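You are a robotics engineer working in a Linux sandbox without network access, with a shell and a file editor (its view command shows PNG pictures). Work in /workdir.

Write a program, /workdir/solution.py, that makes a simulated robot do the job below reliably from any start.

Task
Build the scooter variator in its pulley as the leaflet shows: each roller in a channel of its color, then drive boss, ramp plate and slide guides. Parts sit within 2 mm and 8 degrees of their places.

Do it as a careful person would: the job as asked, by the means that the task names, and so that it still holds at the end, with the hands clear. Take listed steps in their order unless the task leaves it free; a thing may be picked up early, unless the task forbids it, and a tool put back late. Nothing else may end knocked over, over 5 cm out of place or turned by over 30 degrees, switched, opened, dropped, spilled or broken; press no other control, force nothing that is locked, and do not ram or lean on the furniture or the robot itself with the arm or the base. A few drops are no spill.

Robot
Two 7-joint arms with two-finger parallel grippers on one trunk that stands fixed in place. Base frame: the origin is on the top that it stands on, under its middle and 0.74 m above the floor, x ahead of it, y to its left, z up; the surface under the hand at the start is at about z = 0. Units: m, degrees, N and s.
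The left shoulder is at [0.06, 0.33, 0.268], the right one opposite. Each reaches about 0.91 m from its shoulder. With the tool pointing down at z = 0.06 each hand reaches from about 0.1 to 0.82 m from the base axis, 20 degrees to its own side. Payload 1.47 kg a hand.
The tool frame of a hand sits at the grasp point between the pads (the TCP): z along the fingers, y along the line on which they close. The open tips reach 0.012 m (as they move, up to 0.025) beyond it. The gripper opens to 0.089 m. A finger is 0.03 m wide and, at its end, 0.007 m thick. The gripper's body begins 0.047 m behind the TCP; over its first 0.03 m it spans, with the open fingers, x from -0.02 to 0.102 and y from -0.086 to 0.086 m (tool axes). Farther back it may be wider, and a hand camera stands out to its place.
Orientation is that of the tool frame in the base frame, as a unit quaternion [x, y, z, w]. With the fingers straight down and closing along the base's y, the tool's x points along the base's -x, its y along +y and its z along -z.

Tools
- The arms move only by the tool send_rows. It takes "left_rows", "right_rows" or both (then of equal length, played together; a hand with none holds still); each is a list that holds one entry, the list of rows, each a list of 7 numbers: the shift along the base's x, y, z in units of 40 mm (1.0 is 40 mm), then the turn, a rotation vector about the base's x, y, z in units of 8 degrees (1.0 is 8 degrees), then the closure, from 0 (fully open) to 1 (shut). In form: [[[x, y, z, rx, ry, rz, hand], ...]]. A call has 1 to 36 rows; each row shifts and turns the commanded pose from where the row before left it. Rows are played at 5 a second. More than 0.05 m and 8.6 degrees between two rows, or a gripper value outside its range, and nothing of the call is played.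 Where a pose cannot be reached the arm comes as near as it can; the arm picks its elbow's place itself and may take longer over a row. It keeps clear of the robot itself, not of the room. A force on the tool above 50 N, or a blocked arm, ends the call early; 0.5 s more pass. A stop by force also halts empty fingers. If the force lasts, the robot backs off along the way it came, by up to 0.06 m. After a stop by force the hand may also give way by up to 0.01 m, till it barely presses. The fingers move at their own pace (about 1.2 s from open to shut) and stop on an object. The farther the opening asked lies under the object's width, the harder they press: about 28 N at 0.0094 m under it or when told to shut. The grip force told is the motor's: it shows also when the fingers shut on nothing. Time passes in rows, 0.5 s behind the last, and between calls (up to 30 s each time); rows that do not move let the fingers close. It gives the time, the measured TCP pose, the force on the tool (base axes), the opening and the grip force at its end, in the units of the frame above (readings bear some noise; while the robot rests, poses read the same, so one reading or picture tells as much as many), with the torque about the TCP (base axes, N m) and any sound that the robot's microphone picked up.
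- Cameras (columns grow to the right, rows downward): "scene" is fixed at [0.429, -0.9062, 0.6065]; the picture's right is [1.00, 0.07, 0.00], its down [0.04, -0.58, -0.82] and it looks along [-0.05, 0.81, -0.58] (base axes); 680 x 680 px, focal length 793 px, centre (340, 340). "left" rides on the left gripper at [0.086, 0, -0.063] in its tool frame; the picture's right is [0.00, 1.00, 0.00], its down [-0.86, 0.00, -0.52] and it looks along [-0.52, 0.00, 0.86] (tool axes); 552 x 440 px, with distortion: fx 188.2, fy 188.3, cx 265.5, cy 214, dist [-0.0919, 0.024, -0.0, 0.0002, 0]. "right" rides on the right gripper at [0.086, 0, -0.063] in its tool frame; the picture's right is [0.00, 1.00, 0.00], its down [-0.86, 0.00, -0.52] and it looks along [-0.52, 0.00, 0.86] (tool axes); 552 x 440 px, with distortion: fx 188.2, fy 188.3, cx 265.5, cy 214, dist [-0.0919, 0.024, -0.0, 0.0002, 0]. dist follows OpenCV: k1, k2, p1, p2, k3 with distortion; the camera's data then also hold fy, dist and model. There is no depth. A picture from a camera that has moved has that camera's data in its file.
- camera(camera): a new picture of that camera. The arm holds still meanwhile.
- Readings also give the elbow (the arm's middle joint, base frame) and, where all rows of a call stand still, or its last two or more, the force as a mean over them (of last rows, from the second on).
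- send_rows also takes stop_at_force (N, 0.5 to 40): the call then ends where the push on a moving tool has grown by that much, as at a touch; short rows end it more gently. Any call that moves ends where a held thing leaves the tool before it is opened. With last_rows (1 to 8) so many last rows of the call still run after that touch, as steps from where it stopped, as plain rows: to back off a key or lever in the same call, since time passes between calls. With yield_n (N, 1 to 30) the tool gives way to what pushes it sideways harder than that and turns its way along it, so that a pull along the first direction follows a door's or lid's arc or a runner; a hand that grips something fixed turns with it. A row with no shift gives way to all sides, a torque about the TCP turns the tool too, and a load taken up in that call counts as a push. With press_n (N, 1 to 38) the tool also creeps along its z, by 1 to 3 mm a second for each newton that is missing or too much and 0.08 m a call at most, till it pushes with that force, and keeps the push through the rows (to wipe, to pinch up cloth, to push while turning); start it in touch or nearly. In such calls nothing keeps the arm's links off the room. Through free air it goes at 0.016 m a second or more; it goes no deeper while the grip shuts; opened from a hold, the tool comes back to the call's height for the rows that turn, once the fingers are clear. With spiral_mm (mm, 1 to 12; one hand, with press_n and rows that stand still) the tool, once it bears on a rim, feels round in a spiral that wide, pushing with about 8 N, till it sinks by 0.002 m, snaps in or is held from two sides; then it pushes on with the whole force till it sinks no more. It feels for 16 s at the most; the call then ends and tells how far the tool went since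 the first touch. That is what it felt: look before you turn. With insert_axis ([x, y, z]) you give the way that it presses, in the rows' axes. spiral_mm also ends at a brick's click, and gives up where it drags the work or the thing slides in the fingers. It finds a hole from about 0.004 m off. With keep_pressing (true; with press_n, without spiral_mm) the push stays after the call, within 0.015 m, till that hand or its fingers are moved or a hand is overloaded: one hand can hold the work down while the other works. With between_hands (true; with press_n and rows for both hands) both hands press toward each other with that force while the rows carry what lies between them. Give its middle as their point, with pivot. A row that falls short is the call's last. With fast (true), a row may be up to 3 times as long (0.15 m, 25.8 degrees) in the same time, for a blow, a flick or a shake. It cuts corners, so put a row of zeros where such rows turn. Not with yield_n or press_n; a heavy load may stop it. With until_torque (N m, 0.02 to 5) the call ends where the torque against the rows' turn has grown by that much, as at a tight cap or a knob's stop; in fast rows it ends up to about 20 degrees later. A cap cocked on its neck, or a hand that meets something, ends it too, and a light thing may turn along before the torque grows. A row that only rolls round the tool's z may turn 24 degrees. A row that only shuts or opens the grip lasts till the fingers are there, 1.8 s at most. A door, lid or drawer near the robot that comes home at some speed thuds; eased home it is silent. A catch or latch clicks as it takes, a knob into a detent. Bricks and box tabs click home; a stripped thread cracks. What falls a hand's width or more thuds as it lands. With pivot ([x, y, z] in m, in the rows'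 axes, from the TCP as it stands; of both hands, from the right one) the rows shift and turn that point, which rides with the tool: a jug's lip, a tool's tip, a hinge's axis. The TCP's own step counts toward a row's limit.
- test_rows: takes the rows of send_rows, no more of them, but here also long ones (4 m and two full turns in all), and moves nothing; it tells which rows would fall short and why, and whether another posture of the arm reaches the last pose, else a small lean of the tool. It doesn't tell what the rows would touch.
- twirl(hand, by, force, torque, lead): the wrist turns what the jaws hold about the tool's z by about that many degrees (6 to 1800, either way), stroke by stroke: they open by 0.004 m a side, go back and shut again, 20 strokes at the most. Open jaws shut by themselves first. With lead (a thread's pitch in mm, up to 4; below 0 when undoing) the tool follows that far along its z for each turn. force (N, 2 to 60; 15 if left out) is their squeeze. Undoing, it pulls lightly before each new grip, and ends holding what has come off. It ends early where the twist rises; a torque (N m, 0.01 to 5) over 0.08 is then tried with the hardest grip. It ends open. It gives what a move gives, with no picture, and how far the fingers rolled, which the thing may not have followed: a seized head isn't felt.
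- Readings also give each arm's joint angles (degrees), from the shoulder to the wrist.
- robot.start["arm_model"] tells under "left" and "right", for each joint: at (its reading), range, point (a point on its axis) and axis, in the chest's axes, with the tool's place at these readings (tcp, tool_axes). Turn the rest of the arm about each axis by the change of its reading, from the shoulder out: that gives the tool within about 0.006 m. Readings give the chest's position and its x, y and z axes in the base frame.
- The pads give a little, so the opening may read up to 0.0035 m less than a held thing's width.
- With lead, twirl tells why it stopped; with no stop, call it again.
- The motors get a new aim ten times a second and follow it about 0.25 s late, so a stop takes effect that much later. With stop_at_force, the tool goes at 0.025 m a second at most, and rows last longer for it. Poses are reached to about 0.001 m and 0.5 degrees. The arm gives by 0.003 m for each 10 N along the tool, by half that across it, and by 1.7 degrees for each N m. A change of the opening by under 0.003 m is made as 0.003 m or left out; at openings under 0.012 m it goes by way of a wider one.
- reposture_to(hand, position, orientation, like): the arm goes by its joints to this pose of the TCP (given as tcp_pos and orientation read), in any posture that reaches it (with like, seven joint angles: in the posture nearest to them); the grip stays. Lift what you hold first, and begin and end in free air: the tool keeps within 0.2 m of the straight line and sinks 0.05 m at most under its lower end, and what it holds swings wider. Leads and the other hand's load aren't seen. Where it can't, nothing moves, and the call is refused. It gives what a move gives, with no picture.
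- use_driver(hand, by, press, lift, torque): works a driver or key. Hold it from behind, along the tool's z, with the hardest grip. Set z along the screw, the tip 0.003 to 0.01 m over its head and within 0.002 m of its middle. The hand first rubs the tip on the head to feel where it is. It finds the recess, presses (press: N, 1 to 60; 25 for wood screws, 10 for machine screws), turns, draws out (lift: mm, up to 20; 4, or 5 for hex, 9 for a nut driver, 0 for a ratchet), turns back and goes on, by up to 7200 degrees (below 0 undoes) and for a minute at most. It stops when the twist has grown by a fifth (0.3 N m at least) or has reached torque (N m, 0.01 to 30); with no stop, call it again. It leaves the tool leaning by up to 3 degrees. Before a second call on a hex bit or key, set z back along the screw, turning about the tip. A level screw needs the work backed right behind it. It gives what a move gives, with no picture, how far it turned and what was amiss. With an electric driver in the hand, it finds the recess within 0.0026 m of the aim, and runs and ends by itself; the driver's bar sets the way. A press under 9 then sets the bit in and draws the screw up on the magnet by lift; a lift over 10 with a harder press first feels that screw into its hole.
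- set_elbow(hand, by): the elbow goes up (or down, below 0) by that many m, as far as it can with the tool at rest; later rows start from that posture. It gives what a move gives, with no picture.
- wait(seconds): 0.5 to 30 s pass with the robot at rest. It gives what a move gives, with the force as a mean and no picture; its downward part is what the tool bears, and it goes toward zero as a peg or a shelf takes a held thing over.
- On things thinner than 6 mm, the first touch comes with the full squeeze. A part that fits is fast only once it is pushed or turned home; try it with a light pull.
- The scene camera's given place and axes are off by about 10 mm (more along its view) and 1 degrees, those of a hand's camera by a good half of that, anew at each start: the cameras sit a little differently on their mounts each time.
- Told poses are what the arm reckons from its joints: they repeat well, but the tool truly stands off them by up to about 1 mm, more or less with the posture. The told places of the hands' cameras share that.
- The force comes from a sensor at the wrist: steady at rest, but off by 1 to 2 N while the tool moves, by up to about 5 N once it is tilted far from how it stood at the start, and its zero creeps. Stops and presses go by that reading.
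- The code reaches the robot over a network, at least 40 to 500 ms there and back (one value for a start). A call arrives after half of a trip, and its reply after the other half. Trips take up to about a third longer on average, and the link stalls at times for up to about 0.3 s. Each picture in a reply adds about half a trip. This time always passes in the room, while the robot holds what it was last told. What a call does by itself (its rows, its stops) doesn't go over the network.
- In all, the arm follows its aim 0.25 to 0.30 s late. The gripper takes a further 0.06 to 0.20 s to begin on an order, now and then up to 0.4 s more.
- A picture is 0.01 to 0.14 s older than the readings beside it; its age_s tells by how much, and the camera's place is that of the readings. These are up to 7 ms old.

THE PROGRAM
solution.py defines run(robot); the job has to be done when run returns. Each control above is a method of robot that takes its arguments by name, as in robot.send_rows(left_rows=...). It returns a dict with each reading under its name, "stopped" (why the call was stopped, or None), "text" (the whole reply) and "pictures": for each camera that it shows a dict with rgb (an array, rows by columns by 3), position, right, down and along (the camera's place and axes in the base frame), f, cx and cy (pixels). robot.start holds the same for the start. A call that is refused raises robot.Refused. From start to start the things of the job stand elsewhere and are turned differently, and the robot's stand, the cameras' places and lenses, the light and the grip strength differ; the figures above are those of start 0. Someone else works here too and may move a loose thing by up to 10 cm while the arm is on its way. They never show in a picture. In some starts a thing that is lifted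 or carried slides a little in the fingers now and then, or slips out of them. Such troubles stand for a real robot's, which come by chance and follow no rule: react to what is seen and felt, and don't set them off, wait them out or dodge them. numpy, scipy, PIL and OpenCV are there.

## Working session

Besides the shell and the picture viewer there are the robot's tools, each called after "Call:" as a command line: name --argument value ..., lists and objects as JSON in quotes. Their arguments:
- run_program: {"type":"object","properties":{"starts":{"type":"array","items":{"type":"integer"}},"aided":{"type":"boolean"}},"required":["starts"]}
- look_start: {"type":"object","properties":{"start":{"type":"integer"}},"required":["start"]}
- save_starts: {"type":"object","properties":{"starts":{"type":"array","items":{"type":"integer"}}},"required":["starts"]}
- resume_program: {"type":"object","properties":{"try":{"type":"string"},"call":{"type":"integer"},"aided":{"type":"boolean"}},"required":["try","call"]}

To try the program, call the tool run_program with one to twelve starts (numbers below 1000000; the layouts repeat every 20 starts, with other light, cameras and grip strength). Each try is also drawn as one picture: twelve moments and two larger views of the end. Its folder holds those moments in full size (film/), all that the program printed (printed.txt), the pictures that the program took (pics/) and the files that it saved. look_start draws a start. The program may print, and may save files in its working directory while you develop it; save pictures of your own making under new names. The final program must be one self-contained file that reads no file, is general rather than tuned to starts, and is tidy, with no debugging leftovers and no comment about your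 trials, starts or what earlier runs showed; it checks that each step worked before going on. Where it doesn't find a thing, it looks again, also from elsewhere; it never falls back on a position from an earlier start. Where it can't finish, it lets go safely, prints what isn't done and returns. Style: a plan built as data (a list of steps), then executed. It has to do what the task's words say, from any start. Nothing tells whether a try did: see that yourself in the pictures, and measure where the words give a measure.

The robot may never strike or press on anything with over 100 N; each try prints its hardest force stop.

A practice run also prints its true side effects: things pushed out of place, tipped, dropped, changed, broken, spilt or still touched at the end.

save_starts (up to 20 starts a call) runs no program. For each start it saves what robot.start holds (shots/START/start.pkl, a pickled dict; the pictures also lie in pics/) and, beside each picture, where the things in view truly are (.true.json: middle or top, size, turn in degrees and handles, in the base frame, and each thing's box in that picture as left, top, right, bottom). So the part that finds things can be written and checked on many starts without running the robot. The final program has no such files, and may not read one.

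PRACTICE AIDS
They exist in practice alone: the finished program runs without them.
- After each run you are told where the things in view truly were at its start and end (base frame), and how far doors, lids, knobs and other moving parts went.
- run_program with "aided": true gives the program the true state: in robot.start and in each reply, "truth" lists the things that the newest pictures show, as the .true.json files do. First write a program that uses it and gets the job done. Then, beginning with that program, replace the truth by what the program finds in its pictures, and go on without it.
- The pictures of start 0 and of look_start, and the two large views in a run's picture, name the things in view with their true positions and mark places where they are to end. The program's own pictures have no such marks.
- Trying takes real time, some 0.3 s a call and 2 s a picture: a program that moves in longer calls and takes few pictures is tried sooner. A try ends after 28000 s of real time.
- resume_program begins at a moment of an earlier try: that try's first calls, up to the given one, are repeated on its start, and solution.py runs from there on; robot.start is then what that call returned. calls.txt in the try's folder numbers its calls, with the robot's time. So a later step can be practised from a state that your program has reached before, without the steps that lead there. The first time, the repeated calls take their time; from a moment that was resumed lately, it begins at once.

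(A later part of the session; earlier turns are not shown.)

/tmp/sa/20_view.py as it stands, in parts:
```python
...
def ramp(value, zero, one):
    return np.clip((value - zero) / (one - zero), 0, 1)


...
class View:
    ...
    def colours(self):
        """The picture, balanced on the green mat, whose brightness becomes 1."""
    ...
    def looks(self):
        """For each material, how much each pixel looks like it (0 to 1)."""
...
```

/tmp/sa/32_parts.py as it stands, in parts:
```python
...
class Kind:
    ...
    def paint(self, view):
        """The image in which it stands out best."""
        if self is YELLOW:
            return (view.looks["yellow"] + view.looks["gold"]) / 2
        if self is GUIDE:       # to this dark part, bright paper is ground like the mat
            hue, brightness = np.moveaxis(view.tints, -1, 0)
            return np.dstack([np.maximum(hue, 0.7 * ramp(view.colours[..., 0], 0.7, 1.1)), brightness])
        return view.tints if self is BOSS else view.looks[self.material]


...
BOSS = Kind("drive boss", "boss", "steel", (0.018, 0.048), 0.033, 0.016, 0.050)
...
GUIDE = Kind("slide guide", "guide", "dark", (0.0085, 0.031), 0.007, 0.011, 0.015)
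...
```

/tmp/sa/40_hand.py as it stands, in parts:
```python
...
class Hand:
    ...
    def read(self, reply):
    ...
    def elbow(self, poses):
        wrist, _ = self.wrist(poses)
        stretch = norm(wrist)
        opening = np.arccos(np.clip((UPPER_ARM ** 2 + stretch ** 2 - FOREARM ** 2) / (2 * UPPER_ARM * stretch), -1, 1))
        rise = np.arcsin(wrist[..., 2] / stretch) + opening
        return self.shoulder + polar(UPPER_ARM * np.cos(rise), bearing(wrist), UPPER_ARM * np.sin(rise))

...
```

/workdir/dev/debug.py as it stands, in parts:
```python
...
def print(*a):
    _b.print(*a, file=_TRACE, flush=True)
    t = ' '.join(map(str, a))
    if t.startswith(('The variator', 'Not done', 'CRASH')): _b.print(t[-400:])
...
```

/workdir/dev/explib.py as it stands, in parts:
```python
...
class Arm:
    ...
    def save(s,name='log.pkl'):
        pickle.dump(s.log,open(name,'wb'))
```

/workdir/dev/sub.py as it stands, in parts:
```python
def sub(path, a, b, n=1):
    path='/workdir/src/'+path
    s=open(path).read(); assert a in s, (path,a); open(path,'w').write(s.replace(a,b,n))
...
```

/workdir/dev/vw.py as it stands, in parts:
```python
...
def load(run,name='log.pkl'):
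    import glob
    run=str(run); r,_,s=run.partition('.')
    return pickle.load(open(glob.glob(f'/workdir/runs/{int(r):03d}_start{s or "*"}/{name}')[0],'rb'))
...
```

```bash
cd /workdir; sed -n 351,680p src/60_shop.py; cat dev/debug.py; cat dev/x_drop2.py; cat dev/ev.py
```

```text
        if direct and tilt_of(kind, where[2, 2]) > 3:
            return []
        found, posts = [], self.posts(but=part)
        if carry(where, corners(kind.solids))[:, 2].min() > REST_Z / 2 and not part.astray:
            posts.append((*part.position[:2], 0.04, REST_BARS_Z + 0.002))
        margin = min(LEAFLET_MARGIN, self.room.leaflet_gap(part.position) - 0.008)
        for pinch, spare in itertools.product(PINCHES[kind.shape][:1 if direct else None], (0.014, 0.007)):
            if pinch.cost and len(found) > 40:
                break
            poses, hold = pinch_poses(kind, pinch, where, direct, part.astray)
            ease = self.ease(hand, poses)
            poses, hold, ease = poses[ease > 0], hold[ease > 0], ease[ease > 0]
            balls = np.vstack([hand_balls(pinch.width + spare), hand_balls(pinch.width)])
            gaps = self.gaps(poses, balls, posts, margin)
            poses, hold, ease, gaps = poses[gaps > 0], hold[gaps > 0], ease[gaps > 0], gaps[gaps > 0]
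            cramped = np.minimum(self.gaps(poses, balls, part.clutter, margin), gaps).clip(None, 0.002) - 0.002
            merit = ease + hold + 250 * cramped + 30 * spare - abs(poses[:, 4]) / (25 if direct else 80)
            merit -= sum(1.0 * (abs(wrap(poses[:, 3] - yaw)) < 25) for yaw in part.tried)
            if not direct:
                merit -= 3 + awkwardness(kind, pinch, where, poses)
            for i in range(len(poses)):
                ending = self.endings(hand, step, load_of(kind, tool_frame(poses[i]), where), poses[i])[1] if direct else [0]
                if np.isfinite(ending).any():
                    found.append((merit[i] + np.nanmax(ending), Grasp(poses[i], pinch, pinch.width + spare)))
        return sorted(found, key=lambda option: -option[0])

    def choose(self, step, parts):
        """The part to take next, the hand for it, and whether it can go straight to its seat."""
        choices = []
        for direct, part, hand in itertools.product((True, False), parts, self.hands):
            grasps = self.grasps(hand, step, part, direct)
            if grasps:
                merit = grasps[0][0] + 0.7 * (hand is self.hand) - 2 * part.doubt
                setbacks = part.refused.count((hand.side, direct)) + direct * self.misses[step, hand] + hand.setbacks
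                choices.append((merit - 2.5 * setbacks, part, hand, direct))
        print("    choices", [(round(float(m), 1), p.position[:2].round(2).tolist(), h.side, d) for m, p, h, d in sorted(choices, key=lambda c: -c[0])[:3]])  # dbg
        return max(choices, key=lambda choice: choice[0])[1:] if choices else None

    # ------------------------------------------------------------ handling

    def pick(self, hand, step, part, direct, from_above):
        kind, where = part.kind, part.where
        grasps = [grasp for _, grasp in self.grasps(hand, step, part, direct)]
        if grasps:
            hand.set_opening(grasps[0].opening)
        over = carry(where, corners(kind.solids))[:, 2].max() + 0.012
        grasp = grasps[self.travel(hand, [[hand.aloft(grasp.pose, max(over, CARRY_Z)), grasp.pose] for grasp in grasps])]
        part.tried.append(grasp.pose[3])
        hand.set_opening(grasp.opening)
        if part.astray: print("    stray grasp", (carry(np.linalg.inv(pulley_frame(self.pulley)), grasp.pose[:3]) * 1000).round(1), grasp.pose[3:].round(), round(grasp.pinch.width, 4), round(grasp.opening, 4), len(grasps))  # dbg
        hand.move(hand.aloft(grasp.pose, over), step=0.02, rest=2)
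        if from_above is not None:
            view = self.apart(hand.look(), kind)
            where = refit([from_above, view], kind, where).where
            print("    again", ((where - part.where)[:3, 3] * 1000).round(1), round(float(misfit_of([view], kind, where)), 3), "grasp", grasp.pose[3:].round(), round(grasp.pinch.width, 4), round(grasp.opening, 4))  # dbg
            if misfit_of([view], kind, where) > max(0.45, 1.4 * misfit_of([from_above], kind, where)) or norm((where - part.where)[:2, 3]) > 0.003:
                part.where = None
                part.refused.pop()
                raise Failed(f"the {kind.name} has moved")
            where[2, 3] = part.where[2, 3]
            where = rested(kind, where)
        pose = pose_of(where @ np.linalg.inv(part.where) @ tool_frame(grasp.pose))
        hand.move(raised(pose, hand.pose[2] - pose[2] - 0.005), step=0.015, rest=2)
        by_feel = part.astray or (kind is PLATE and not direct)
        if by_feel:
            hand.feel_to(raised(pose, -0.0015), 3)
        elif hand.feel_to(raised(pose, 0.004), 5) or hand.move(pose, step=0.002, rest=2):
            raise Failed(f"the fingers met something beside the {kind.name}")
        hand.set_opening(0.0)
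        print("    gripped", hand.opening, ((hand.pose - pose)[:3] * 1000).round(1), hand.force)  # dbg
        if not grasp.took(hand.opening, direct):
            hand.set_opening(grasp.opening)
            raise Failed(f"the fingers missed the {kind.name}")
        self.parts.remove(part)
        hand.load = load_of(kind, hand.tool, where)
        if hand.feel_to(raised(hand.pose, 0.015), 15) if by_feel else hand.move(hand.aloft(hand.pose)):
            self.let_go(hand, 0.006)
            raise Failed(f"the {kind.name} is caught")

    def shove(self, hand, part):
        """Pushes a roller that is wedged beside the hub out along the walls, where the fingers can get round it."""
        offset = part.position - [*self.pulley[:2], 0]
        heading = self.pulley[2] + 60 * round((bearing(offset) - self.pulley[2]) / 60)
        start, end = (polar(radius, heading, HUB_Z + finger_reach(0.0)) + [*self.pulley[:2], 0] for radius in (0.009, 0.027))
        poses = sorted((np.r_[start, heading + side, 0] for side in (-90, 90)), key=lambda pose: -self.ease(hand, pose))
        pose = poses[self.travel(hand, [[raised(pose, 0.03), pose] for pose in poses])]
        hand.set_opening(0.0)
        hand.feel_to(pose, 3)
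        hand.feel_to(np.r_[end[:2], hand.pose[2] + 0.0005, pose[3:]], 8)
        print("    shoved", ((hand.pose[:3] - end) * 1000).round(1), hand.force)  # dbg

    def set_down(self, hand, step):
        """Puts the load on a free place of the mat, as upright as the hand can turn it."""
        load = hand.load
        free = CELL * cv2.distanceTransform(self.bare.astype(np.uint8), cv2.DIST_L2, 5)[::3, ::3]
        places = CELLS[::3, ::3][free > load.kind.radius + 0.03]
        places = places[self.room.gap(places + 0.005 * UP, self.posts()) > 0.004]
        seat = self.seats(step)[0][None, :3, 3] + 0.03 * UP
        taker = max(self.hands, key=lambda taker: self.roominess(taker, seat)[0] - self.misses[step, taker] + 0.5 * (taker is hand))
        roominess = 2 * self.roominess(taker, places + 0.025 * UP) + self.roominess(hand, places + 0.025 * UP)
        crowding = (0.16 - norm(places[:, :2] - self.pulley[:2])).clip(0)
        cost = 3 * norm(places[:, :2] - hand.pose[:2]) - roominess + 10 * crowding
        index, yaw, lean = lattice(np.argsort(cost)[:25], np.arange(0, 360, 30), np.arange(-42, 55, 6)).T
        poses = np.column_stack([places[index.astype(int)], yaw, lean])
        axes, balls = tool_axes(poses), hand_balls(hand.opening + 0.012)
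        part_low = (load.points @ axes[:, 2].T).min(0)
        hand_low = (balls[:, :3] @ axes[:, 2].T - balls[:, 3:]).min(0)
        poses[:, :3] -= axes @ load.points.mean(0) * [1, 1, 0] + np.minimum(part_low, hand_low)[:, None] * UP
        ease = np.minimum(self.ease(hand, poses), self.gaps(raised(poses, 0.016), balls, self.posts()) / 0.015)
        crosswise = abs(np.sin(np.radians(bearing(axes @ load.where[:3, 0]) - bearing(poses[:, :3] - taker.shoulder))))
        merit = ease + crosswise - cost[index.astype(int)] - tilt_of(load.kind, axes[:, 2] @ load.where[:3, 2]) / 10 \
            - 200 * (part_low - hand_low).clip(0) - abs(lean) / 100 - abs(hand.roll(poses) - hand.roll(hand.pose)) / 400
        poses = [poses[i] for i in np.argsort(-merit) if ease[i] > 0]
        pose = poses[self.travel(hand, [[hand.aloft(pose), pose] for pose in poses[:60]])]
        hand.move(raised(pose, 0.022))
        hand.feel_to(raised(pose, -0.008), 4)
        print("    set down", pose.round(3), ((hand.pose - pose)[:3] * 1000).round(1))  # dbg
        self.parts.append(Part(load.kind, carry(hand.tool, load.points).mean(0), 0.0))
        self.let_go(hand, 0.012)

    def let_go(self, hand, spare):
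        hand.load = None
        hand.set_opening(hand.opening + spare)
        hand.move(hand.aloft(hand.pose), step=0.012)
        hand.set_opening(FULL_OPENING)

    # ------------------------------------------------------------ seating

    def lower(self, hand, step, turned, height, aside=0.0):
        """Feels the load down from that height above its seat; returns whether it got there."""
        seat, pose = SEATS[step.kind.shape], self.endings(hand, step, hand.load, hand.pose)[0][turned]
        pose[:3] += aside * tool_axes(pose)[:, 1]
        if hand.pose[2] > pose[2] + height:
            hand.home_in(raised(pose, height))
        else:
            hand.move(raised(pose, height), step=0.01, rest=2)
        for _ in range(3):
            if not hand.feel_to(pose, seat.force) or hand.pose[2] - pose[2] < seat.leeway:
                break
            print("    stopped", round((hand.pose[2] - pose[2]) * 1000, 1), hand.force)  # dbg
        print("    down", ((hand.pose - pose) * [1000, 1000, 1000, 1, 1]).round(1), hand.force)  # dbg
        return hand.pose[2] - pose[2] < seat.leeway

    def seat_straight(self, hand, step, turned):
        """Lowers a roller or the boss; where it meets an edge, again a little to either side."""
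        for aside in (0, MM, -MM):
            self.see_pulley(hand.look(), False)
            if self.lower(hand, step, turned, SEATS[step.kind.shape].entry, aside):
                return True
        return False

    def seat_plate(self, hand, step, turned):
        """Lowers the plate, and does so again till its notches are seen to be round the fins."""
        down = False
        for leeway in (0, 0.7, 0.7, 1.4, 1.4):
            view, held = hand.look(), hand.tool @ hand.load.where
            self.see_pulley(view, True)
            plate, agreeing = fit_plate(view, held)
            plate = held if agreeing < 20 else frame(plate[:3, :3], held[:3, 3]) if down else plate
            twist = wrap(bearing(plate[:3, 0]) - self.pulley[2] - FINS[0], 120)
            print("    plate", agreeing, round(twist, 2), ((plate - held)[:3, 3] * 1000).round(1), (plate[2, 3] * 1000).round(1))  # dbg
            if down and abs(twist) < leeway:
                return True
            hand.load.where = np.linalg.inv(hand.tool) @ plate
            down = self.lower(hand, step, turned, 0.005 if down else SEATS["plate"].entry)
        return False

    def seat_guide(self, hand, step, _):
        """Slips the guide over its fin, shifts it to the plate's notch, and slides it home."""
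        view = hand.look()
        self.see_pulley(view, True)
        plate, agreeing = fit_plate(view, self.seats(Step(PLATE))[0])
        aside = np.clip(notch_offsets(self.pulley, plate)[step.angle][1], -MM, MM) * (agreeing >= 15)
        print("    notch", agreeing, round(aside * 1000, 2))  # dbg
        seat, place = SEATS["guide"], self.seats(step)[0]

        def at(outward, sideways, height):
            return hand.load.pose_for(place @ frame(origin=(outward, sideways, height)))

        def offset():
            return carry(np.linalg.inv(place) @ hand.tool, hand.load.where[:3, 3])

        hand.home_in(at(-1.5 * MM, 0, seat.entry))
        for inward, sideways in ((0.4 * MM, aside), (MM, 1.5 * aside), (0.4 * MM, aside - MM), (0.4 * MM, aside + MM)):
            blocked = hand.feel_to(at(-1.5 * MM, sideways / 2, 8 * MM), seat.force) and offset()[2] > 10 * MM
            print("      on fin", blocked, (offset() * 1000).round(1), (hand.force @ place[:3, :3]).round(1))  # dbg
            if not blocked:
                hand.feel_to(at(3 * MM, sideways, 7.5 * MM), 2.5)
                outward = offset()[0] - inward
                print("      against", (offset() * 1000).round(1), (hand.force @ place[:3, :3]).round(1))  # dbg
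                blocked = hand.feel_to(at(outward, sideways, 3.5 * MM), seat.force)
                print("      foot in", blocked, (offset() * 1000).round(1), (hand.force @ place[:3, :3]).round(1))  # dbg
                if not blocked:
                    hand.feel_to(at(outward - 0.5 * MM, 0, 0), seat.force)
                    print("      home", (offset() * 1000).round(1), (hand.force @ place[:3, :3]).round(1))  # dbg
                    if offset()[2] < seat.leeway:
                        return True
            print("      slide True, again")  # dbg
            hand.move(raised(hand.pose, seat.entry - offset()[2]), at(-1.5 * MM, 0, seat.entry), step=0.004, rest=2)
        return False

    def seat(self, hand, step):
        poses, merit = self.endings(hand, step, hand.load, hand.pose)
        order = [i for i in np.argsort(-merit) if np.isfinite(merit[i])]
        gate = None if step.kind in (BOSS, PLATE) else (self.pulley[:2], 0.11)
        try:
            turned = order[self.travel(hand, [[hand.aloft(poses[i]), poses[i]] for i in order], gate)]
        except NoWay:
            self.misses[step, hand] += 1
            raise
        method = {PLATE: self.seat_plate, GUIDE: self.seat_guide}.get(step.kind, self.seat_straight)
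        if not method(hand, step, turned):
            raise Failed(f"the {step.kind.name} does not go in")
        self.done.add(step)
        self.let_go(hand, 0.0032 if step.kind.shape == "roller" else 0.008)

    # ------------------------------------------------------------ the steps

    def clear_away(self, step, part):
        """Takes a part that lies astray on the pulley back to the mat, or moves it to where that can be done."""
        self.touched = True
        hand = max(self.hands, key=lambda hand: self.roominess(hand, part.position[None] + 0.03 * UP)[0]
                   + (hand is self.hand) - 0.6 * part.refused.count((hand.side, False)) - hand.setbacks)
        part.refused.append((hand.side, False))
        self.take_over(hand)
        if part.where is None:
            self.examine(hand, part)
        radius = norm(part.position[:2] - self.pulley[:2])
        wedged = radius < 0.034 and 20 < tilt_of(part.kind, part.where[2, 2]) < 70
        if part.kind.shape == "roller" and (wedged or (radius < 0.038 and len(part.refused) % 3 == 0)):
            return self.shove(hand, part)
        self.pick(hand, step, part, False, None)
        self.set_down(hand, step)

    def attempt(self, step):
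        """One try at a step: a part is taken, and either seated or set down for a better grasp."""
        if not any(hand.calibrated for hand in self.hands):
            self.take_over(min(self.hands, key=lambda hand: hand.setbacks + norm(hand.shoulder[:2] - self.pulley[:2])))
        strays = [part for part in self.parts if part.astray and part.kind is step.kind]
        if strays:
            return self.clear_away(step, min(strays, key=lambda part: len(part.refused)))
        choice = self.choose(step, self.promising(step.kind))
        if not choice:
            self.search(step.kind)
            choice = self.choose(step, [part for part in self.parts if part.kind is step.kind])
        if not choice:
            self.touched = True
            raise Failed(f"no {step.kind.name} is in reach")
        part, hand, direct = choice
        part.refused.append((hand.side, direct))
        self.take_over(hand)
        from_above = self.examine(hand, part)
        part.refused.pop()
        choice = self.choose(step, [part])
        if not choice:
            part.refused.append((hand.side, direct))
            raise Failed(f"the {step.kind.name} cannot be grasped")
        if choice[1] is hand:
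            part.refused.append((hand.side, choice[2]))
            self.pick(hand, step, part, choice[2], from_above)
            self.touched = choice[2]
            self.seat(hand, step) if choice[2] else self.set_down(hand, step)

    def free_hand(self, step):
        """Empties the working hand, lifts it clear, and looks what has become of its part."""
        hand, place = self.hand, self.hand.pose[:3]
        with suppress(Failed):
            hand.move(hand.aloft(hand.pose), step=0.01)
            if hand.load:
                self.set_down(hand, step)
        self.withdraw()
        hand.set_opening(FULL_OPENING)
        with suppress(NoWay):
            self.note(self.look_at(hand, place, [0.03], height=0.16))

    def settle(self, step):
        """Follows every try, so that the next starts with an empty hand and the work checked."""
        if self.hand and self.hand.closure > 0:
            self.touched = True
            self.free_hand(step)
        for hand in [self.hand, self.hand, self.other(self.hand)] * self.touched:
            with suppress(Failed):
                self.take_over(hand)
                self.review(step)
                self.touched = False
                return
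        if self.touched:
            raise Failed("the work cannot be checked")

    def withdraw(self):
        """Leaves what the hand still holds right below it, and lifts the hand clear."""
        hand = self.hand
        if hand.load:
            hand.load = None
            hand.feel_to(hand.pose * [1, 1, 0, 1, 1], 4)
            self.let_go(hand, 0.012)
        hand.move(hand.aloft(hand.pose, CLEAR_Z), step=0.01)


def execute(shop, plan):
    """Works through the plan, in its order but for parts that are alike, till all is seen to be done."""
    tries = Counter()
    while waiting := [step for step in plan if step not in shop.done]:
        step = min((step for step in waiting if step.kind is waiting[0].kind), key=lambda step: tries[step] // 3)
        if tries[step] >= TRIES_PER_STEP:
            raise Failed(f"the {step} has failed {tries[step]} times")
        tries[step] += 1
        print(step)  # dbg
        try:
            shop.attempt(step)
        except Failed as trouble:
            print(f"{step}: {trouble}")
        shop.settle(step)


def run(robot):
    shop = Workshop(robot)
    try:
        shop.look_round()
        execute(shop, PLAN)
    except (Failed, robot.Refused) as trouble:
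        print("Giving up:", trouble)
    if shop.hand:
        shop.withdraw()
    missing = [str(step) for step in PLAN if step not in shop.done]
    print("Not done: " + ", ".join(missing) if missing else "The variator is built.")
# ======== development hooks ========
import pickle, traceback, inspect, base64, time as _time
np.set_printoptions(suppress=True, linewidth=200)
_LOG, _SHOP, _STATES, _CALLS, _LAST = [], [], {}, [0], {}
import builtins as _b
_TRACE = open('trace.txt', 'w')
def print(*a):
    _b.print(*a, file=_TRACE, flush=True)
    t = ' '.join(map(str, a))
    if t.startswith(('The variator', 'Not done', 'CRASH')): _b.print(t[-400:])
class _Robot:
    def __init__(s, r): s._r = r; s.start = r.start; s.Refused = r.Refused
    def __getattr__(s, n):
        f = getattr(s._r, n)
        def g(**k):
            _CALLS[0] += 1; d = f(**k); _LAST['reply'] = d
            if d.get('stopped') and 'as much as was asked' not in d['stopped']: print('    [call %d STOP] %s' % (_CALLS[0], d['stopped'][:200]))
            if 'sound' in d['text'].lower() or 'click' in d['text'].lower(): print('    [sound]', [l for l in d['text'].split('\n') if 'sound' in l.lower() or 'click' in l.lower()])
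            return d
        return g
_read = Hand.read
_ELB = []
def _logged_read(self, reply):
    try: _read(self, reply)
    finally:
        e = np.array(reply[self.side + '_elbow']); m = self.elbow(self.pose)
        _ELB.append((_CALLS[0], self.side, self.pose.copy(), e, m, np.array(reply[self.side + '_joint angles'])))
Hand.read = _logged_read
_look = Hand.look
def _logged_look(self):
    v = _look(self); reply = _LAST['reply']
    tags = [f.function for f in inspect.stack()[1:3]]
    _LOG.append(dict(tag=tags[tags[0] == 'look_at'], side=self.side, pic=v.picture, tool=self.tool, w=self.opening, mount=self.mount.copy(),
                     load=None if self.load is None else (self.load.kind.name, self.load.where.copy()), truth=reply.get('truth'),
                     pulley=None if _SHOP[0].pulley is None else _SHOP[0].pulley.copy(), call=_CALLS[0], done=len(_SHOP[0].done)))
    note = ''
    T = reply.get('truth')
    if T and self.load is not None:
        pts = corners(self.load.kind.solids); mid = carry(self.tool @ self.load.where, (pts.min(0) + pts.max(0)) / 2)
        c = [t for t in T if t['name'] == self.load.kind.name]
        if c:
            t = min(c, key=lambda t: norm(t['centre'] - mid)); e = (t['centre'] - mid) @ self.tool[:3, :3] * 1000
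            note += ' held %s tilt %s%s' % (e.round(1), t.get('tilt'), ' SLID' if norm(e) > 2.2 else '')
    if T and _LOG[-1]['tag'] in ('review',):
        P = [t for t in T if t['name'] == 'variator pulley']
        for t in T:
            if P and t['name'] in ('slide guide', 'ramp plate') and t['centre'][2] > 0.04:
                d = np.subtract(t['centre'], P[0]['centre'])
                note += ' %s r%.1f z%.0f tilt%d yaw%d;' % (t['name'][-5:], norm(d[:2]) * 1e3, t['centre'][2] * 1e3, t['tilt'], wrap(t['yaw'] - P[0]['yaw'] - 30 * (t['name'] == 'slide guide'), 120))
    print('    [pic %d %s]' % (len(_LOG) - 1, _LOG[-1]['tag']) + note)
    return v
Hand.look = _logged_look
_init = Workshop.__init__
def _shop_init(self, robot):
    _SHOP.append(self); _init(self, robot)
Workshop.__init__ = _shop_init
def _reaches(self, poses):
    rows = self.rows(np.array(poses))
    t = self.robot.test_rows(**{f"{self.side}_rows": [rows]})["text"]
    ok = "every row is in reach" in t.lower()
    if not ok: print('    [unreach]', self.side, np.round(poses[-1], 3), len(rows), t[:200])
    return ok
Hand.reaches = _reaches
_attempt = Workshop.attempt
def _saving_attempt(s, step):
    if s.hand is not None:
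        _STATES[_CALLS[0]] = dict(pulley=s.pulley.copy(), done=[PLAN.index(d) for d in s.done], room=dict(s.room.__dict__), bare=np.packbits(s.bare),
            parts=[(KINDS.index(p.kind), p.position, p.doubt, p.where, p.astray) for p in s.parts], hand=s.hands.index(s.hand),
            hands=[(h.mount, h.calibrated, h.closure) for h in s.hands])
    print('    [state at call %d, cpu %.0f]' % (_CALLS[0], _time.process_time()))
    return _attempt(s, step)
Workshop.attempt = _saving_attempt
def _restore(s, blob):
    d = pickle.loads(base64.b64decode(blob))
    s.pulley = d['pulley']; s.done = {PLAN[i] for i in d['done']}; s.room = Room(np.zeros(3)); s.room.__dict__.update(d['room'])
    s.bare = np.unpackbits(d['bare'])[:s.bare.size].reshape(s.bare.shape) > 0
    s.parts = [Part(KINDS[k], *rest) for k, *rest in d['parts']]; s.hand = s.hands[d['hand']]
    for h, (m, c, cl) in zip(s.hands, d['hands']): h.mount, h.calibrated, h.closure = m, c, cl
_run = run
def run(robot):
    try:
        _run(_Robot(robot))
    except Exception:
        print('CRASH', traceback.format_exc())
    finally:
        print('[calls %d]' % _CALLS[0])
        pickle.dump(_ELB, open('elbow.pkl', 'wb')); pickle.dump(_LOG, open('log.pkl', 'wb')); pickle.dump(_STATES, open('states.pkl', 'wb'))
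_seat = Workshop.seat
_DROPPED = set()
def _dropping_seat(s, hand, step):
    rng = np.random.default_rng(int(abs(s.pulley[0]) * 1e7) + PLAN.index(step))
    if step in _DROPPED or rng.random() > _ODDS.get(step.kind.shape, 0):
        _DROPPED.add(step)
        return _seat(s, hand, step)
    _DROPPED.add(step)
    poses, merit = s.endings(hand, step, hand.load, hand.pose)
    order = [i for i in np.argsort(-merit) if np.isfinite(merit[i])]
    if step.kind in (BOSS, PLATE):
        off = polar(rng.uniform(0.0, 0.06), bearing(hand.pose[:2] - s.pulley[:2]))
    else:
        off = s.sector(step)[:3, :3] @ [rng.uniform(0, 0.04), rng.uniform(-0.001, 0.001), 0]
    off = np.r_[off, rng.uniform(-1, 1) * norm(off) * 400, 0]
    s.travel(hand, [[hand.aloft(poses[i] + off)] for i in order])
    print('    TEST DROP?', step, (off[:2] * 1000).round(), (norm(off[:2]) * 1000).round())
    hand.load = None
    hand.set_opening(hand.opening + 0.01)
    hand.move(raised(hand.pose, 0.05), rest=5)
    hand.look()
    for t in _LOG[-1]['truth']:
        d = carry(np.linalg.inv(pulley_frame(s.pulley)), t['centre'])
        if t['name'] == step.kind.name and norm(d[:2]) < 0.2: print('    LANDED? r %.0f a %.0f z %.0f tilt %s yaw %.0f' % (norm(d[:2]) * 1e3, bearing(d), d[2] * 1e3, t['tilt'], wrap(t['yaw'] - s.pulley[2])))
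    raise Dropped('test drop')
Workshop.seat = _dropping_seat
TRIES_PER_STEP = 6
"""ev.py RUN [verbose]: events of each start of a run"""
import os,sys,glob,re
for run in sys.argv[1].split(','):
  for d in sorted(glob.glob(f'/workdir/runs/{int(run):03d}_*'),key=lambda s:int(s.split('start')[-1])):
    print('==',d.split('/')[-1]); last=''
    for l in open(d+'/trace.txt' if os.path.exists(d+'/trace.txt') else d+'/printed.txt'):
        l=l.rstrip()
        if '[state at' in l: last=re.search(r'call (\d+)',l).group(1)
        if (not l.startswith(' ') and (':' in l or 'built' in l or '[calls' in l)) or any(k in l for k in ('STOP','astray','SLID','?','CRASH','Error','set down','slide True')):
            print(' ',last,l.strip()[:170])
```

```bash
cd /workdir; python3 - <<'P'
exec(open('/workdir/dev/sub.py').read())
sub('32_parts.py','''        if self is GUIDE:       # to this dark part, bright paper is ground like the mat
            hue, brightness = np.moveaxis(view.tints, -1, 0)
            return np.dstack([np.maximum(hue, 0.7 * ramp(view.colours[..., 1], 0.7, 1.0)), brightness])
        return view.tints if self is BOSS else view.looks[self.material]
''','''        return view.tints if self in (BOSS, GUIDE) else view.looks[self.material]
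''')
P
dev/res.sh 45.43 199
```

```text
2113 solution.py
```

Call:
resume_program --try "045_start43" --call 199 --aided true

```text
start 43: the program ran to its end; ended at 900 s after 412 calls; force stops 0; side effects: none; picture: runs/052_start43/film.png
truly, at the start (base frame, m): red roller middle [0.301, 0.407, 0.02], turned -124.0 degrees; yellow roller middle [0.272, 0.364, 0.02], turned -124.0 degrees; red roller middle [0.242, 0.321, 0.02], turned -124.0 degrees; yellow roller middle [0.346, 0.376, 0.02], turned -124.0 degrees; red roller middle [0.316, 0.333, 0.02], turned -124.0 degrees; yellow roller middle [0.287, 0.29, 0.02], turned -124.0 degrees; drive boss middle [0.137, 0.172, 0.025], turned -111.0 degrees; ramp plate middle [0.293, -0.032, 0.01], turned 76.0 degrees; slide guide middle [0.198, -0.203, 0.008], turned 44.0 degrees; slide guide middle [0.273, -0.13, 0.008], turned -86.0 degrees; leaflet middle [0.561, 0.18, 0.133], turned -108.0 degrees; variator pulley middle [0.255, 0.15, 0.035], turned -90.0 degrees; roller rest middle [0.294, 0.348, 0.007], turned -124.0 degrees
truly, at the end (base frame, m): drive boss middle [0.255, 0.15, 0.041], turned -78.0 degrees; ramp plate middle [0.255, 0.15, 0.055], turned 32.0 degrees; slide guide middle [0.279, 0.111, 0.056], turned -57.0 degrees; slide guide middle [0.209, 0.148, 0.056], turned -178.0 degrees; slide guide middle [0.277, 0.19, 0.056], turned 61.0 degrees; variator pulley middle [0.255, 0.15, 0.035], turned -88.0 degrees; roller rest middle [0.294, 0.348, 0.007], turned -124.0 degrees; leaflet middle [0.603, 0.201, 0.133], turned -100.0 degrees
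The variator is built.
```

```bash
cd /workdir; python3 dev/ev.py 52; python3 - <<'P'
import pickle,glob
for r in ('045_start43','052_start43'):
    L=pickle.load(open(f'/workdir/runs/{r}/log.pkl','rb'))
    last=None
    for i,e in enumerate(L):
        for t in e['truth'] or []:
            if t['name']=='leaflet':
                k=(tuple(t['centre']),t['yaw'])
                if k!=last: print(r,i,e['call'],e['tag'],k, e['tool'][:3,3].round(3))
                last=k
P
```

```text
== 052_start43
  205 set down [  0.38   -0.148   0.027 240.     54.   ] [ 1.1 -1.   0.1]
  368 set down [  0.176  -0.017   0.054  60.    -24.   ] [ 0.8 -0.3 -0.4]
  552 The variator is built.
  552 [calls 611]
045_start43 0 2 look_round ((0.561, 0.18, 0.133), -108.0) [0.39  0.508 0.3  ]
052_start43 0 205 review ((0.561, 0.18, 0.133), -108.0) [0.213 0.114 0.11 ]
052_start43 5 238 examine ((0.603, 0.201, 0.133), -100.0) [ 0.389 -0.133  0.101]
```

View /workdir/runs/052_start43/film.png

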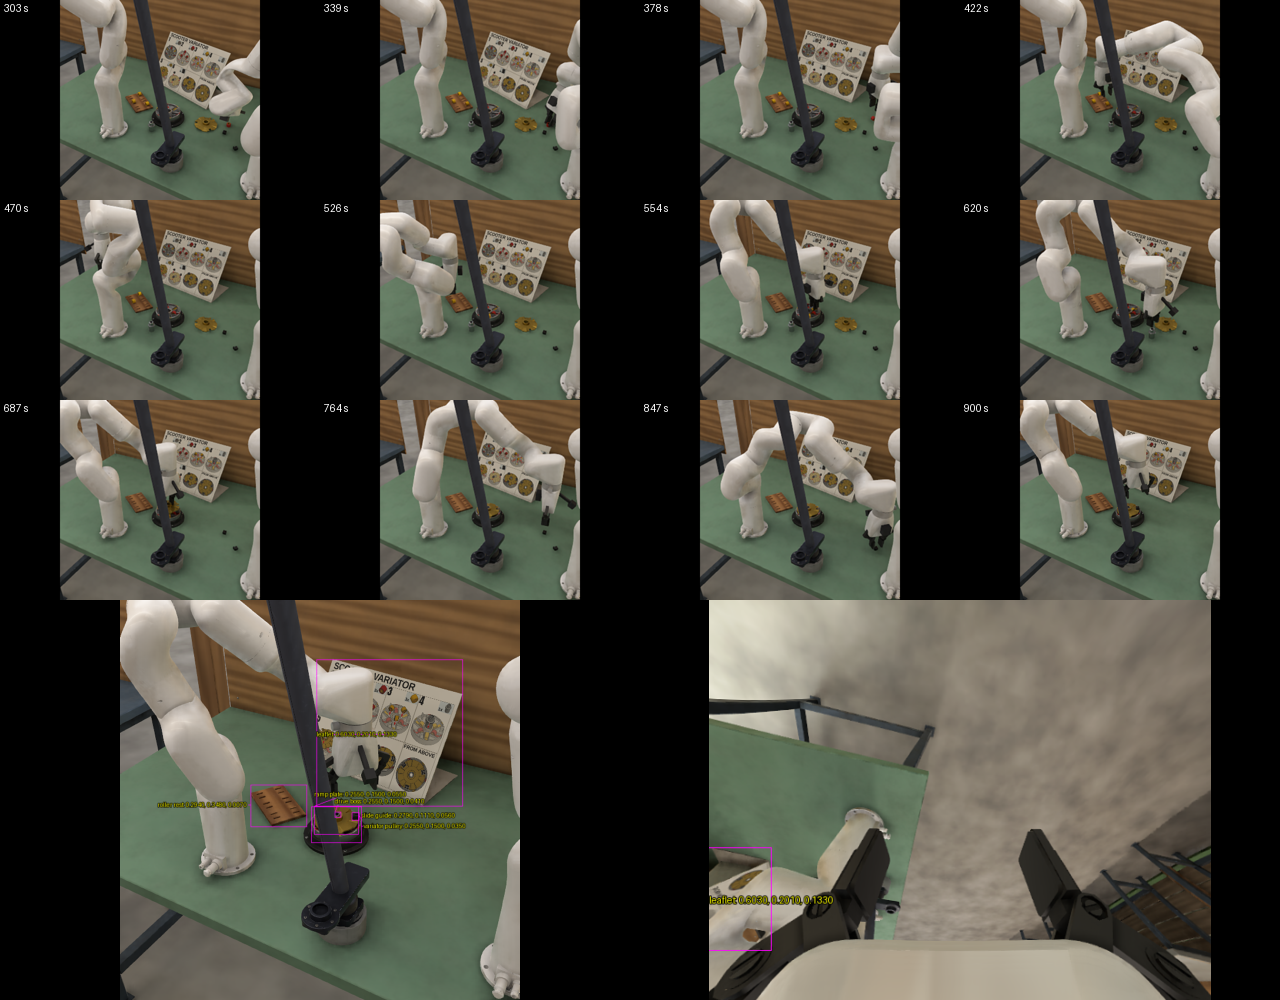

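```bash
cd /workdir; ls runs/052_start43 runs/052_start43/film; sed -n 1,40p runs/052_start43/trace.txt; sed -n 1,45p runs/052_start43/calls.txt | cut -c1-150
```

```text
runs/052_start43:
calls.txt
elbow.pkl
film
film.png
log.pkl
pics
printed.txt
solution.py
states.pkl
trace.txt

runs/052_start43/film:
00_303s.png
01_339s.png
02_378s.png
03_422s.png
04_470s.png
05_526s.png
06_554s.png
07_620s.png
08_687s.png
09_764s.png
10_847s.png
11_900s.png
    [pic 0 review]
    pulley [ 0.3  -0.44 -0.02 -0.21] 137.0
red roller at 240 degrees
    [state at call 205, cpu 0]
    choices [(4.4, [0.36, -0.13], 'right', True), (3.7, [0.33, -0.1], 'right', True), (3.6, [0.36, -0.13], 'left', True)]
    [pic 1 examine]
    [pic 2 examine]
    hypotheses [(0, 0.467), (0, 0.469), (0, 0.465), (1, 0.157), (2, 0.665), (2, 0.67), (2, 0.676), (2, 0.676), (2, 0.662), (2, 0.665), (2, 0.661)]
    hovers [-1.5, -1.1, -1.6, -3.6, -4.6, -4.3, -5.3, -5.0, -4.8, -4.0, -4.1]
    tilted 1.8 0.155
    examined [ 333.2 -129.     2.5] 0.4 [ 336.1 -129.1   13.9] 0.0 up [0. 0. 1.] 0.157
    choices [(-1.3, [0.34, -0.13], 'right', False), (-2.0, [0.34, -0.13], 'left', False)]
    [pic 3 pick]
    again [-0.6 -0.1  2.1] 0.073 grasp [150. -22.] 0.02 0.034
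    gripped 0.0199 [-0.5  0.3  0.6] [ 0.  -0.1 -0.1]
    set down [  0.38   -0.148   0.027 240.     54.   ] [ 1.1 -1.   0.1]
red roller at 240 degrees
    [state at call 230, cpu 5]
    choices [(4.4, [0.39, -0.13], 'right', True), (3.6, [0.39, -0.13], 'left', True), (1.0, [0.39, -0.13], 'right', False)]
    [pic 4 examine]
    [pic 5 examine]
    hypotheses [(0, 0.071), (0, 0.071), (0, 0.074), (1, 0.176), (1, 0.176), (2, 0.338), (2, 0.338), (2, 0.357), (2, 0.352), (2, 0.174), (2, 0.339)]
    hovers [-2.5, -2.7, -3.0, 1.4, 1.6, -2.8, -2.2, -1.7, -1.7, -1.0, -2.1]
    tilted 0.5 0.072
    examined [ 388.8 -133.2   12.4] 0.0 [ 388.8 -133.1    7.5] 148.1 up [ 0. -1.  0.] 0.071
    choices [(4.3, [0.39, -0.13], 'right', True), (3.7, [0.39, -0.13], 'left', True), (1.0, [0.39, -0.13], 'right', False)]
    [pic 6 pick]
    again [-0.4  0.3 -2. ] 0.046 grasp [-212.    0.] 0.015 0.029
    gripped 0.0152 [ 0.3 -0.5  0.3] [ 0.3 -0.1 -0.4]
    [pic 7 seat_straight] held [ 0.9  0.1 -0.2] tilt 91
    pulley [-0.21  0.32  0.   -0.02] 111.0
    down [ 0.5 -0.7 -0.3  0.2  0.2] [ 0.1  0.  -0.3]
    [pic 8 review]
    pulley [ 1.06 -0.71  3.61  0.37] 130.0
yellow roller at 60 degrees
    [state at call 264, cpu 9]
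    choices [(3.8, [0.29, 0.29], 'right', True), (3.1, [0.35, 0.38], 'left', True), (2.6, [0.27, 0.36], 'left', True)]
    [pic 9 examine]
    [pic 10 examine]
    hypotheses [(0, 0.082), (0, 0.084), (0, 0.083), (2, 0.147), (2, 0.163), (2, 0.161), (2, 0.146), (1, 0.215), (2, 0.147), (2, 0.162), (2, 0.163)]
1 2.1 s send_rows
2 2.2 s camera
3 4.4 s send_rows
4 4.5 s camera
5 6.5 s test_rows
6 9.4 s send_rows
7 12.1 s send_rows
8 13.6 s reposture_to
9 16.4 s send_rows
10 17.9 s reposture_to
11 20.6 s send_rows
12 22.3 s reposture_to
13 25.0 s send_rows
14 26.3 s reposture_to
15 26.4 s test_rows
16 28.9 s send_rows
17 30.3 s reposture_to
18 32.8 s send_rows
19 34.1 s reposture_to
20 34.2 s camera
21 35.4 s test_rows
22 38.3 s send_rows
23 38.4 s camera
24 38.8 s test_rows
25 41.7 s send_rows
26 41.8 s camera
27 42.2 s test_rows
28 45.1 s send_rows
29 46.3 s reposture_to
30 46.4 s camera
31 46.8 s test_rows
32 49.1 s send_rows
33 51.4 s send_rows
34 52.6 s reposture_to
35 52.8 s camera
36 54.3 s test_rows
37 56.6 s send_rows
38 58.9 s send_rows
39 60.2 s reposture_to
40 60.3 s camera
41 60.5 s test_rows
42 62.7 s send_rows
43 62.8 s camera
44 70.2 s send_rows
45 70.4 s test_rows
```

```bash
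cd /workdir; python3 - <<'P'
import pickle,numpy as np
np.set_printoptions(suppress=True,linewidth=200)
E=pickle.load(open('runs/052_start43/elbow.pkl','rb'))
for c,s,p,e,m,j in E:
    if 200<=c<=240: print(c,s,p.round(3),'elbow',e.round(3),'model',m.round(3),j)
L=pickle.load(open('runs/052_start43/log.pkl','rb'))
for i,e in enumerate(L[:7]): print(i,e['call'],[ (t['name'],t['centre']) for t in e['truth'] if t['name']=='leaflet'])
S=pickle.load(open('runs/052_start43/states.pkl','rb'))
print(S[205]['room'])
P
python3 - <<'P'
from PIL import Image
a=[Image.open(f'/workdir/runs/052_start43/film/{n}') for n in ('00_303s.png','01_339s.png')]
im=Image.new('RGB',(sum(i.width for i in a),a[0].height)); x=0
for i in a: im.paste(i,(x,0)); x+=i.width
im.save('/tmp/a.png')
P
sed -n 205,240p runs/052_start43/calls.txt
```

```text
201 right [   0.29     0.017    0.104 -156.644   23.929] elbow [ 0.081 -0.314  0.565] model [ 0.071 -0.306  0.565] [ 73.9  -5.6 -17.  151.6 -48.2  19.7  77.2]
202 right [   0.29     0.017    0.104 -156.634   23.709] elbow [ 0.051 -0.298  0.564] model [ 0.071 -0.306  0.565] [ 19.8  -7.5  38.3 153.2 -34.2  15.6  67. ]
203 right [   0.212    0.114    0.11  -140.014    0.147] elbow [ 0.129 -0.248  0.546] model [ 0.092 -0.236  0.549] [ 30.9  12.3  41.  126.5 -11.4  44.6  39.5]
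204 right [   0.213    0.114    0.11  -140.014   -0.068] elbow [ 0.095 -0.237  0.549] model [ 0.093 -0.235  0.549] [ 67.9   9.4   3.1 126.5  -0.4  44.1  31.2]
207 right [   0.27    -0.01     0.106 -160.548    0.094] elbow [ 0.076 -0.308  0.564] model [ 0.075 -0.307  0.565] [ 59.6  -4.9  -2.9 144.9  -0.6  40.   37.6]
208 right [   0.279   -0.129    0.101 -179.771   -0.229] elbow [ 0.03  -0.383  0.559] model [ 0.018 -0.369  0.56 ] [ 51.8 -21.7 -10.3 161.3  -5.6  40.3  46.4]
211 right [  0.337  -0.13    0.102 179.771   0.229] elbow [ 0.06  -0.35   0.565] model [ 0.051 -0.336  0.566] [ 49.6 -12.7 -14.2 153.3  -4.8  38.8  39.7]
213 right [  0.337  -0.13    0.102 179.656   0.229] elbow [ 0.06  -0.349  0.565] model [ 0.051 -0.336  0.566] [ 49.5 -12.7 -14.  153.3  -5.1  38.8  40.1]
215 right [  0.344  -0.133   0.099 150.537 -21.774] elbow [ 0.1   -0.315  0.563] model [ 0.102 -0.314  0.563] [ 46.1  -2.  -21.  141.9  20.7  54.9  40.5]
216 right [  0.344  -0.133   0.099 150.532 -21.665] elbow [ 0.1   -0.315  0.563] model [ 0.102 -0.314  0.563] [ 46.1  -2.  -21.  141.9  20.7  54.8  40.5]
217 right [  0.344  -0.134   0.055 149.977 -22.235] elbow [ 0.125 -0.289  0.556] model [ 0.134 -0.302  0.555] [ 45.7   5.  -20.3 143.   27.   48.5  34.3]
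219 right [  0.344  -0.134   0.05  149.977 -22.235] elbow [ 0.128 -0.286  0.554] model [ 0.138 -0.3    0.554] [ 45.7   5.9 -20.1 143.1  27.8  47.8  33.6]
220 right [  0.344  -0.133   0.034 150.052 -21.801] elbow [ 0.137 -0.276  0.55 ] model [ 0.148 -0.295  0.55 ] [ 45.6   8.5 -19.3 143.2  29.7  45.5  32.1]
221 right [  0.343  -0.134   0.031 150.047 -21.692] elbow [ 0.139 -0.274  0.55 ] model [ 0.15  -0.294  0.55 ] [ 45.6   9.  -19.2 143.3  30.2  45.   31.6]
222 right [  0.343  -0.134   0.031 149.562 -21.719] elbow [ 0.138 -0.275  0.55 ] model [ 0.15  -0.294  0.55 ] [ 45.6   8.9 -19.2 143.4  30.4  44.8  31.9]
223 right [  0.344  -0.134   0.103 149.562 -21.719] elbow [ 0.097 -0.319  0.563] model [ 0.098 -0.315  0.563] [ 44.8  -2.9 -20.  142.1  20.5  55.2  41.5]
225 right [   0.378   -0.147    0.098 -119.692   53.866] elbow [ 0.199 -0.353  0.53 ] model [ 0.105 -0.319  0.562] [-10.2  18.1   2.3 166.3 -64.9 -54.9  -5.7]
226 right [   0.38    -0.148    0.048 -120.217   53.601] elbow [ 0.26  -0.357  0.487] model [ 0.177 -0.295  0.54 ] [ -8.4  32.5   2.8 163.9 -55.9 -60.3 -17.7]
227 right [   0.381   -0.149    0.027 -120.218   54.046] elbow [ 0.284 -0.359  0.462] model [ 0.203 -0.286  0.525] [ -7.9  39.1   2.9 162.  -53.4 -63.3 -22.4]
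228 right [   0.38    -0.148    0.027 -120.218   54.046] elbow [ 0.284 -0.358  0.462] model [ 0.203 -0.284  0.525] [ -7.8  39.2   3.  162.1 -53.1 -63.4 -22.5]
229 right [   0.38    -0.149    0.097 -120.269   54.   ] elbow [ 0.201 -0.355  0.529] model [ 0.108 -0.318  0.562] [-11.   18.7   3.1 166.1 -64.4 -55.   -5.9]
230 right [   0.38    -0.148    0.097 -120.269   54.   ] elbow [ 0.202 -0.355  0.529] model [ 0.109 -0.318  0.562] [-11.   18.7   3.1 166.1 -64.4 -55.1  -5.9]
232 right [   0.351   -0.2      0.102 -119.998    0.115] elbow [ 0.151 -0.276  0.546] model [ 0.029 -0.344  0.564] [  38.7   10.9  -16.7  126.7 -175.1  -43.   138.6]
233 right [   0.351   -0.2      0.102 -119.899    0.073] elbow [ 0.168 -0.583  0.381] model [ 0.028 -0.344  0.564] [-77.6  70.  105.  151.  -67.1  79.3  13.8]
236 right [   0.389   -0.133    0.101 -119.998   -0.157] elbow [ 0.241 -0.528  0.398] model [ 0.087 -0.314  0.564] [-58.8  65.1  98.3 138.9 -67.4  76.8  19.2]
237 right [   0.389   -0.133    0.101 -119.998   -0.271] elbow [ 0.085 -0.31   0.564] model [ 0.087 -0.314  0.564] [ 20.   -4.2  11.1 144.9   0.8  39.4 -29.5]
239 right [   0.389   -0.133    0.101 -120.097   -0.271] elbow [ 0.085 -0.31   0.564] model [ 0.087 -0.314  0.564] [ 20.   -4.2  11.1 144.8   0.7  39.5 -29.4]
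0 205 [('leaflet', [0.561, 0.18, 0.133])]
1 209 [('leaflet', [0.561, 0.18, 0.133])]
2 212 [('leaflet', [0.561, 0.18, 0.133])]
3 218 [('leaflet', [0.561, 0.18, 0.133])]
4 234 [('leaflet', [0.561, 0.18, 0.133])]
5 238 [('leaflet', [0.603, 0.201, 0.133])]
6 245 [('leaflet', [0.603, 0.201, 0.133])]
{'from_leaflet': array([[-0.31399246,  0.94942548,  0.        ,  0.558     ],
       [-0.94942548, -0.31399246,  0.        ,  0.187     ],
       [ 0.        ,  0.        ,  1.        ,  0.        ],
       [ 0.        ,  0.        ,  0.        ,  1.        ]]), 'backward': array([[ 0.88861723, -0.45864955,  0.        ],
       [ 0.91140328, -0.41151436,  0.        ],
       [ 0.93169123, -0.36325123,  0.        ],
       [ 0.94942548, -0.31399246,  0.        ],
       [ 0.96455742, -0.26387305,  0.        ],
       [ 0.97704557, -0.21303039,  0.        ],
       [ 0.98685572, -0.16160382,  0.        ]]), 'depths': array([0.84269981, 0.83330254, 0.82162125, 0.81196269, 0.80213415, 0.79010702, 0.77591426])}
205 312.9 s camera
206 314.1 s test_rows
207 316.2 s send_rows
208 318.1 s send_rows
209 318.2 s camera
210 318.4 s test_rows
211 320.5 s send_rows
212 320.7 s camera
213 326.1 s send_rows
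214 326.3 s test_rows
215 329.2 s send_rows
216 330.1 s send_rows
217 331.8 s send_rows
218 331.9 s camera
219 333.4 s send_rows
220 335.3 s send_rows
221 337.0 s send_rows
222 338.5 s send_rows
223 340.2 s send_rows
224 340.7 s test_rows
225 345.2 s send_rows
226 346.7 s send_rows
227 349.2 s send_rows
228 350.5 s send_rows
229 352.6 s send_rows
230 354.3 s send_rows
231 355.0 s test_rows
232 357.9 s send_rows
233 362.8 s reposture_to
234 362.9 s camera
235 363.1 s test_rows
236 365.2 s send_rows
237 368.4 s reposture_to
238 368.5 s camera
239 373.5 s send_rows
240 373.6 s test_rows
```

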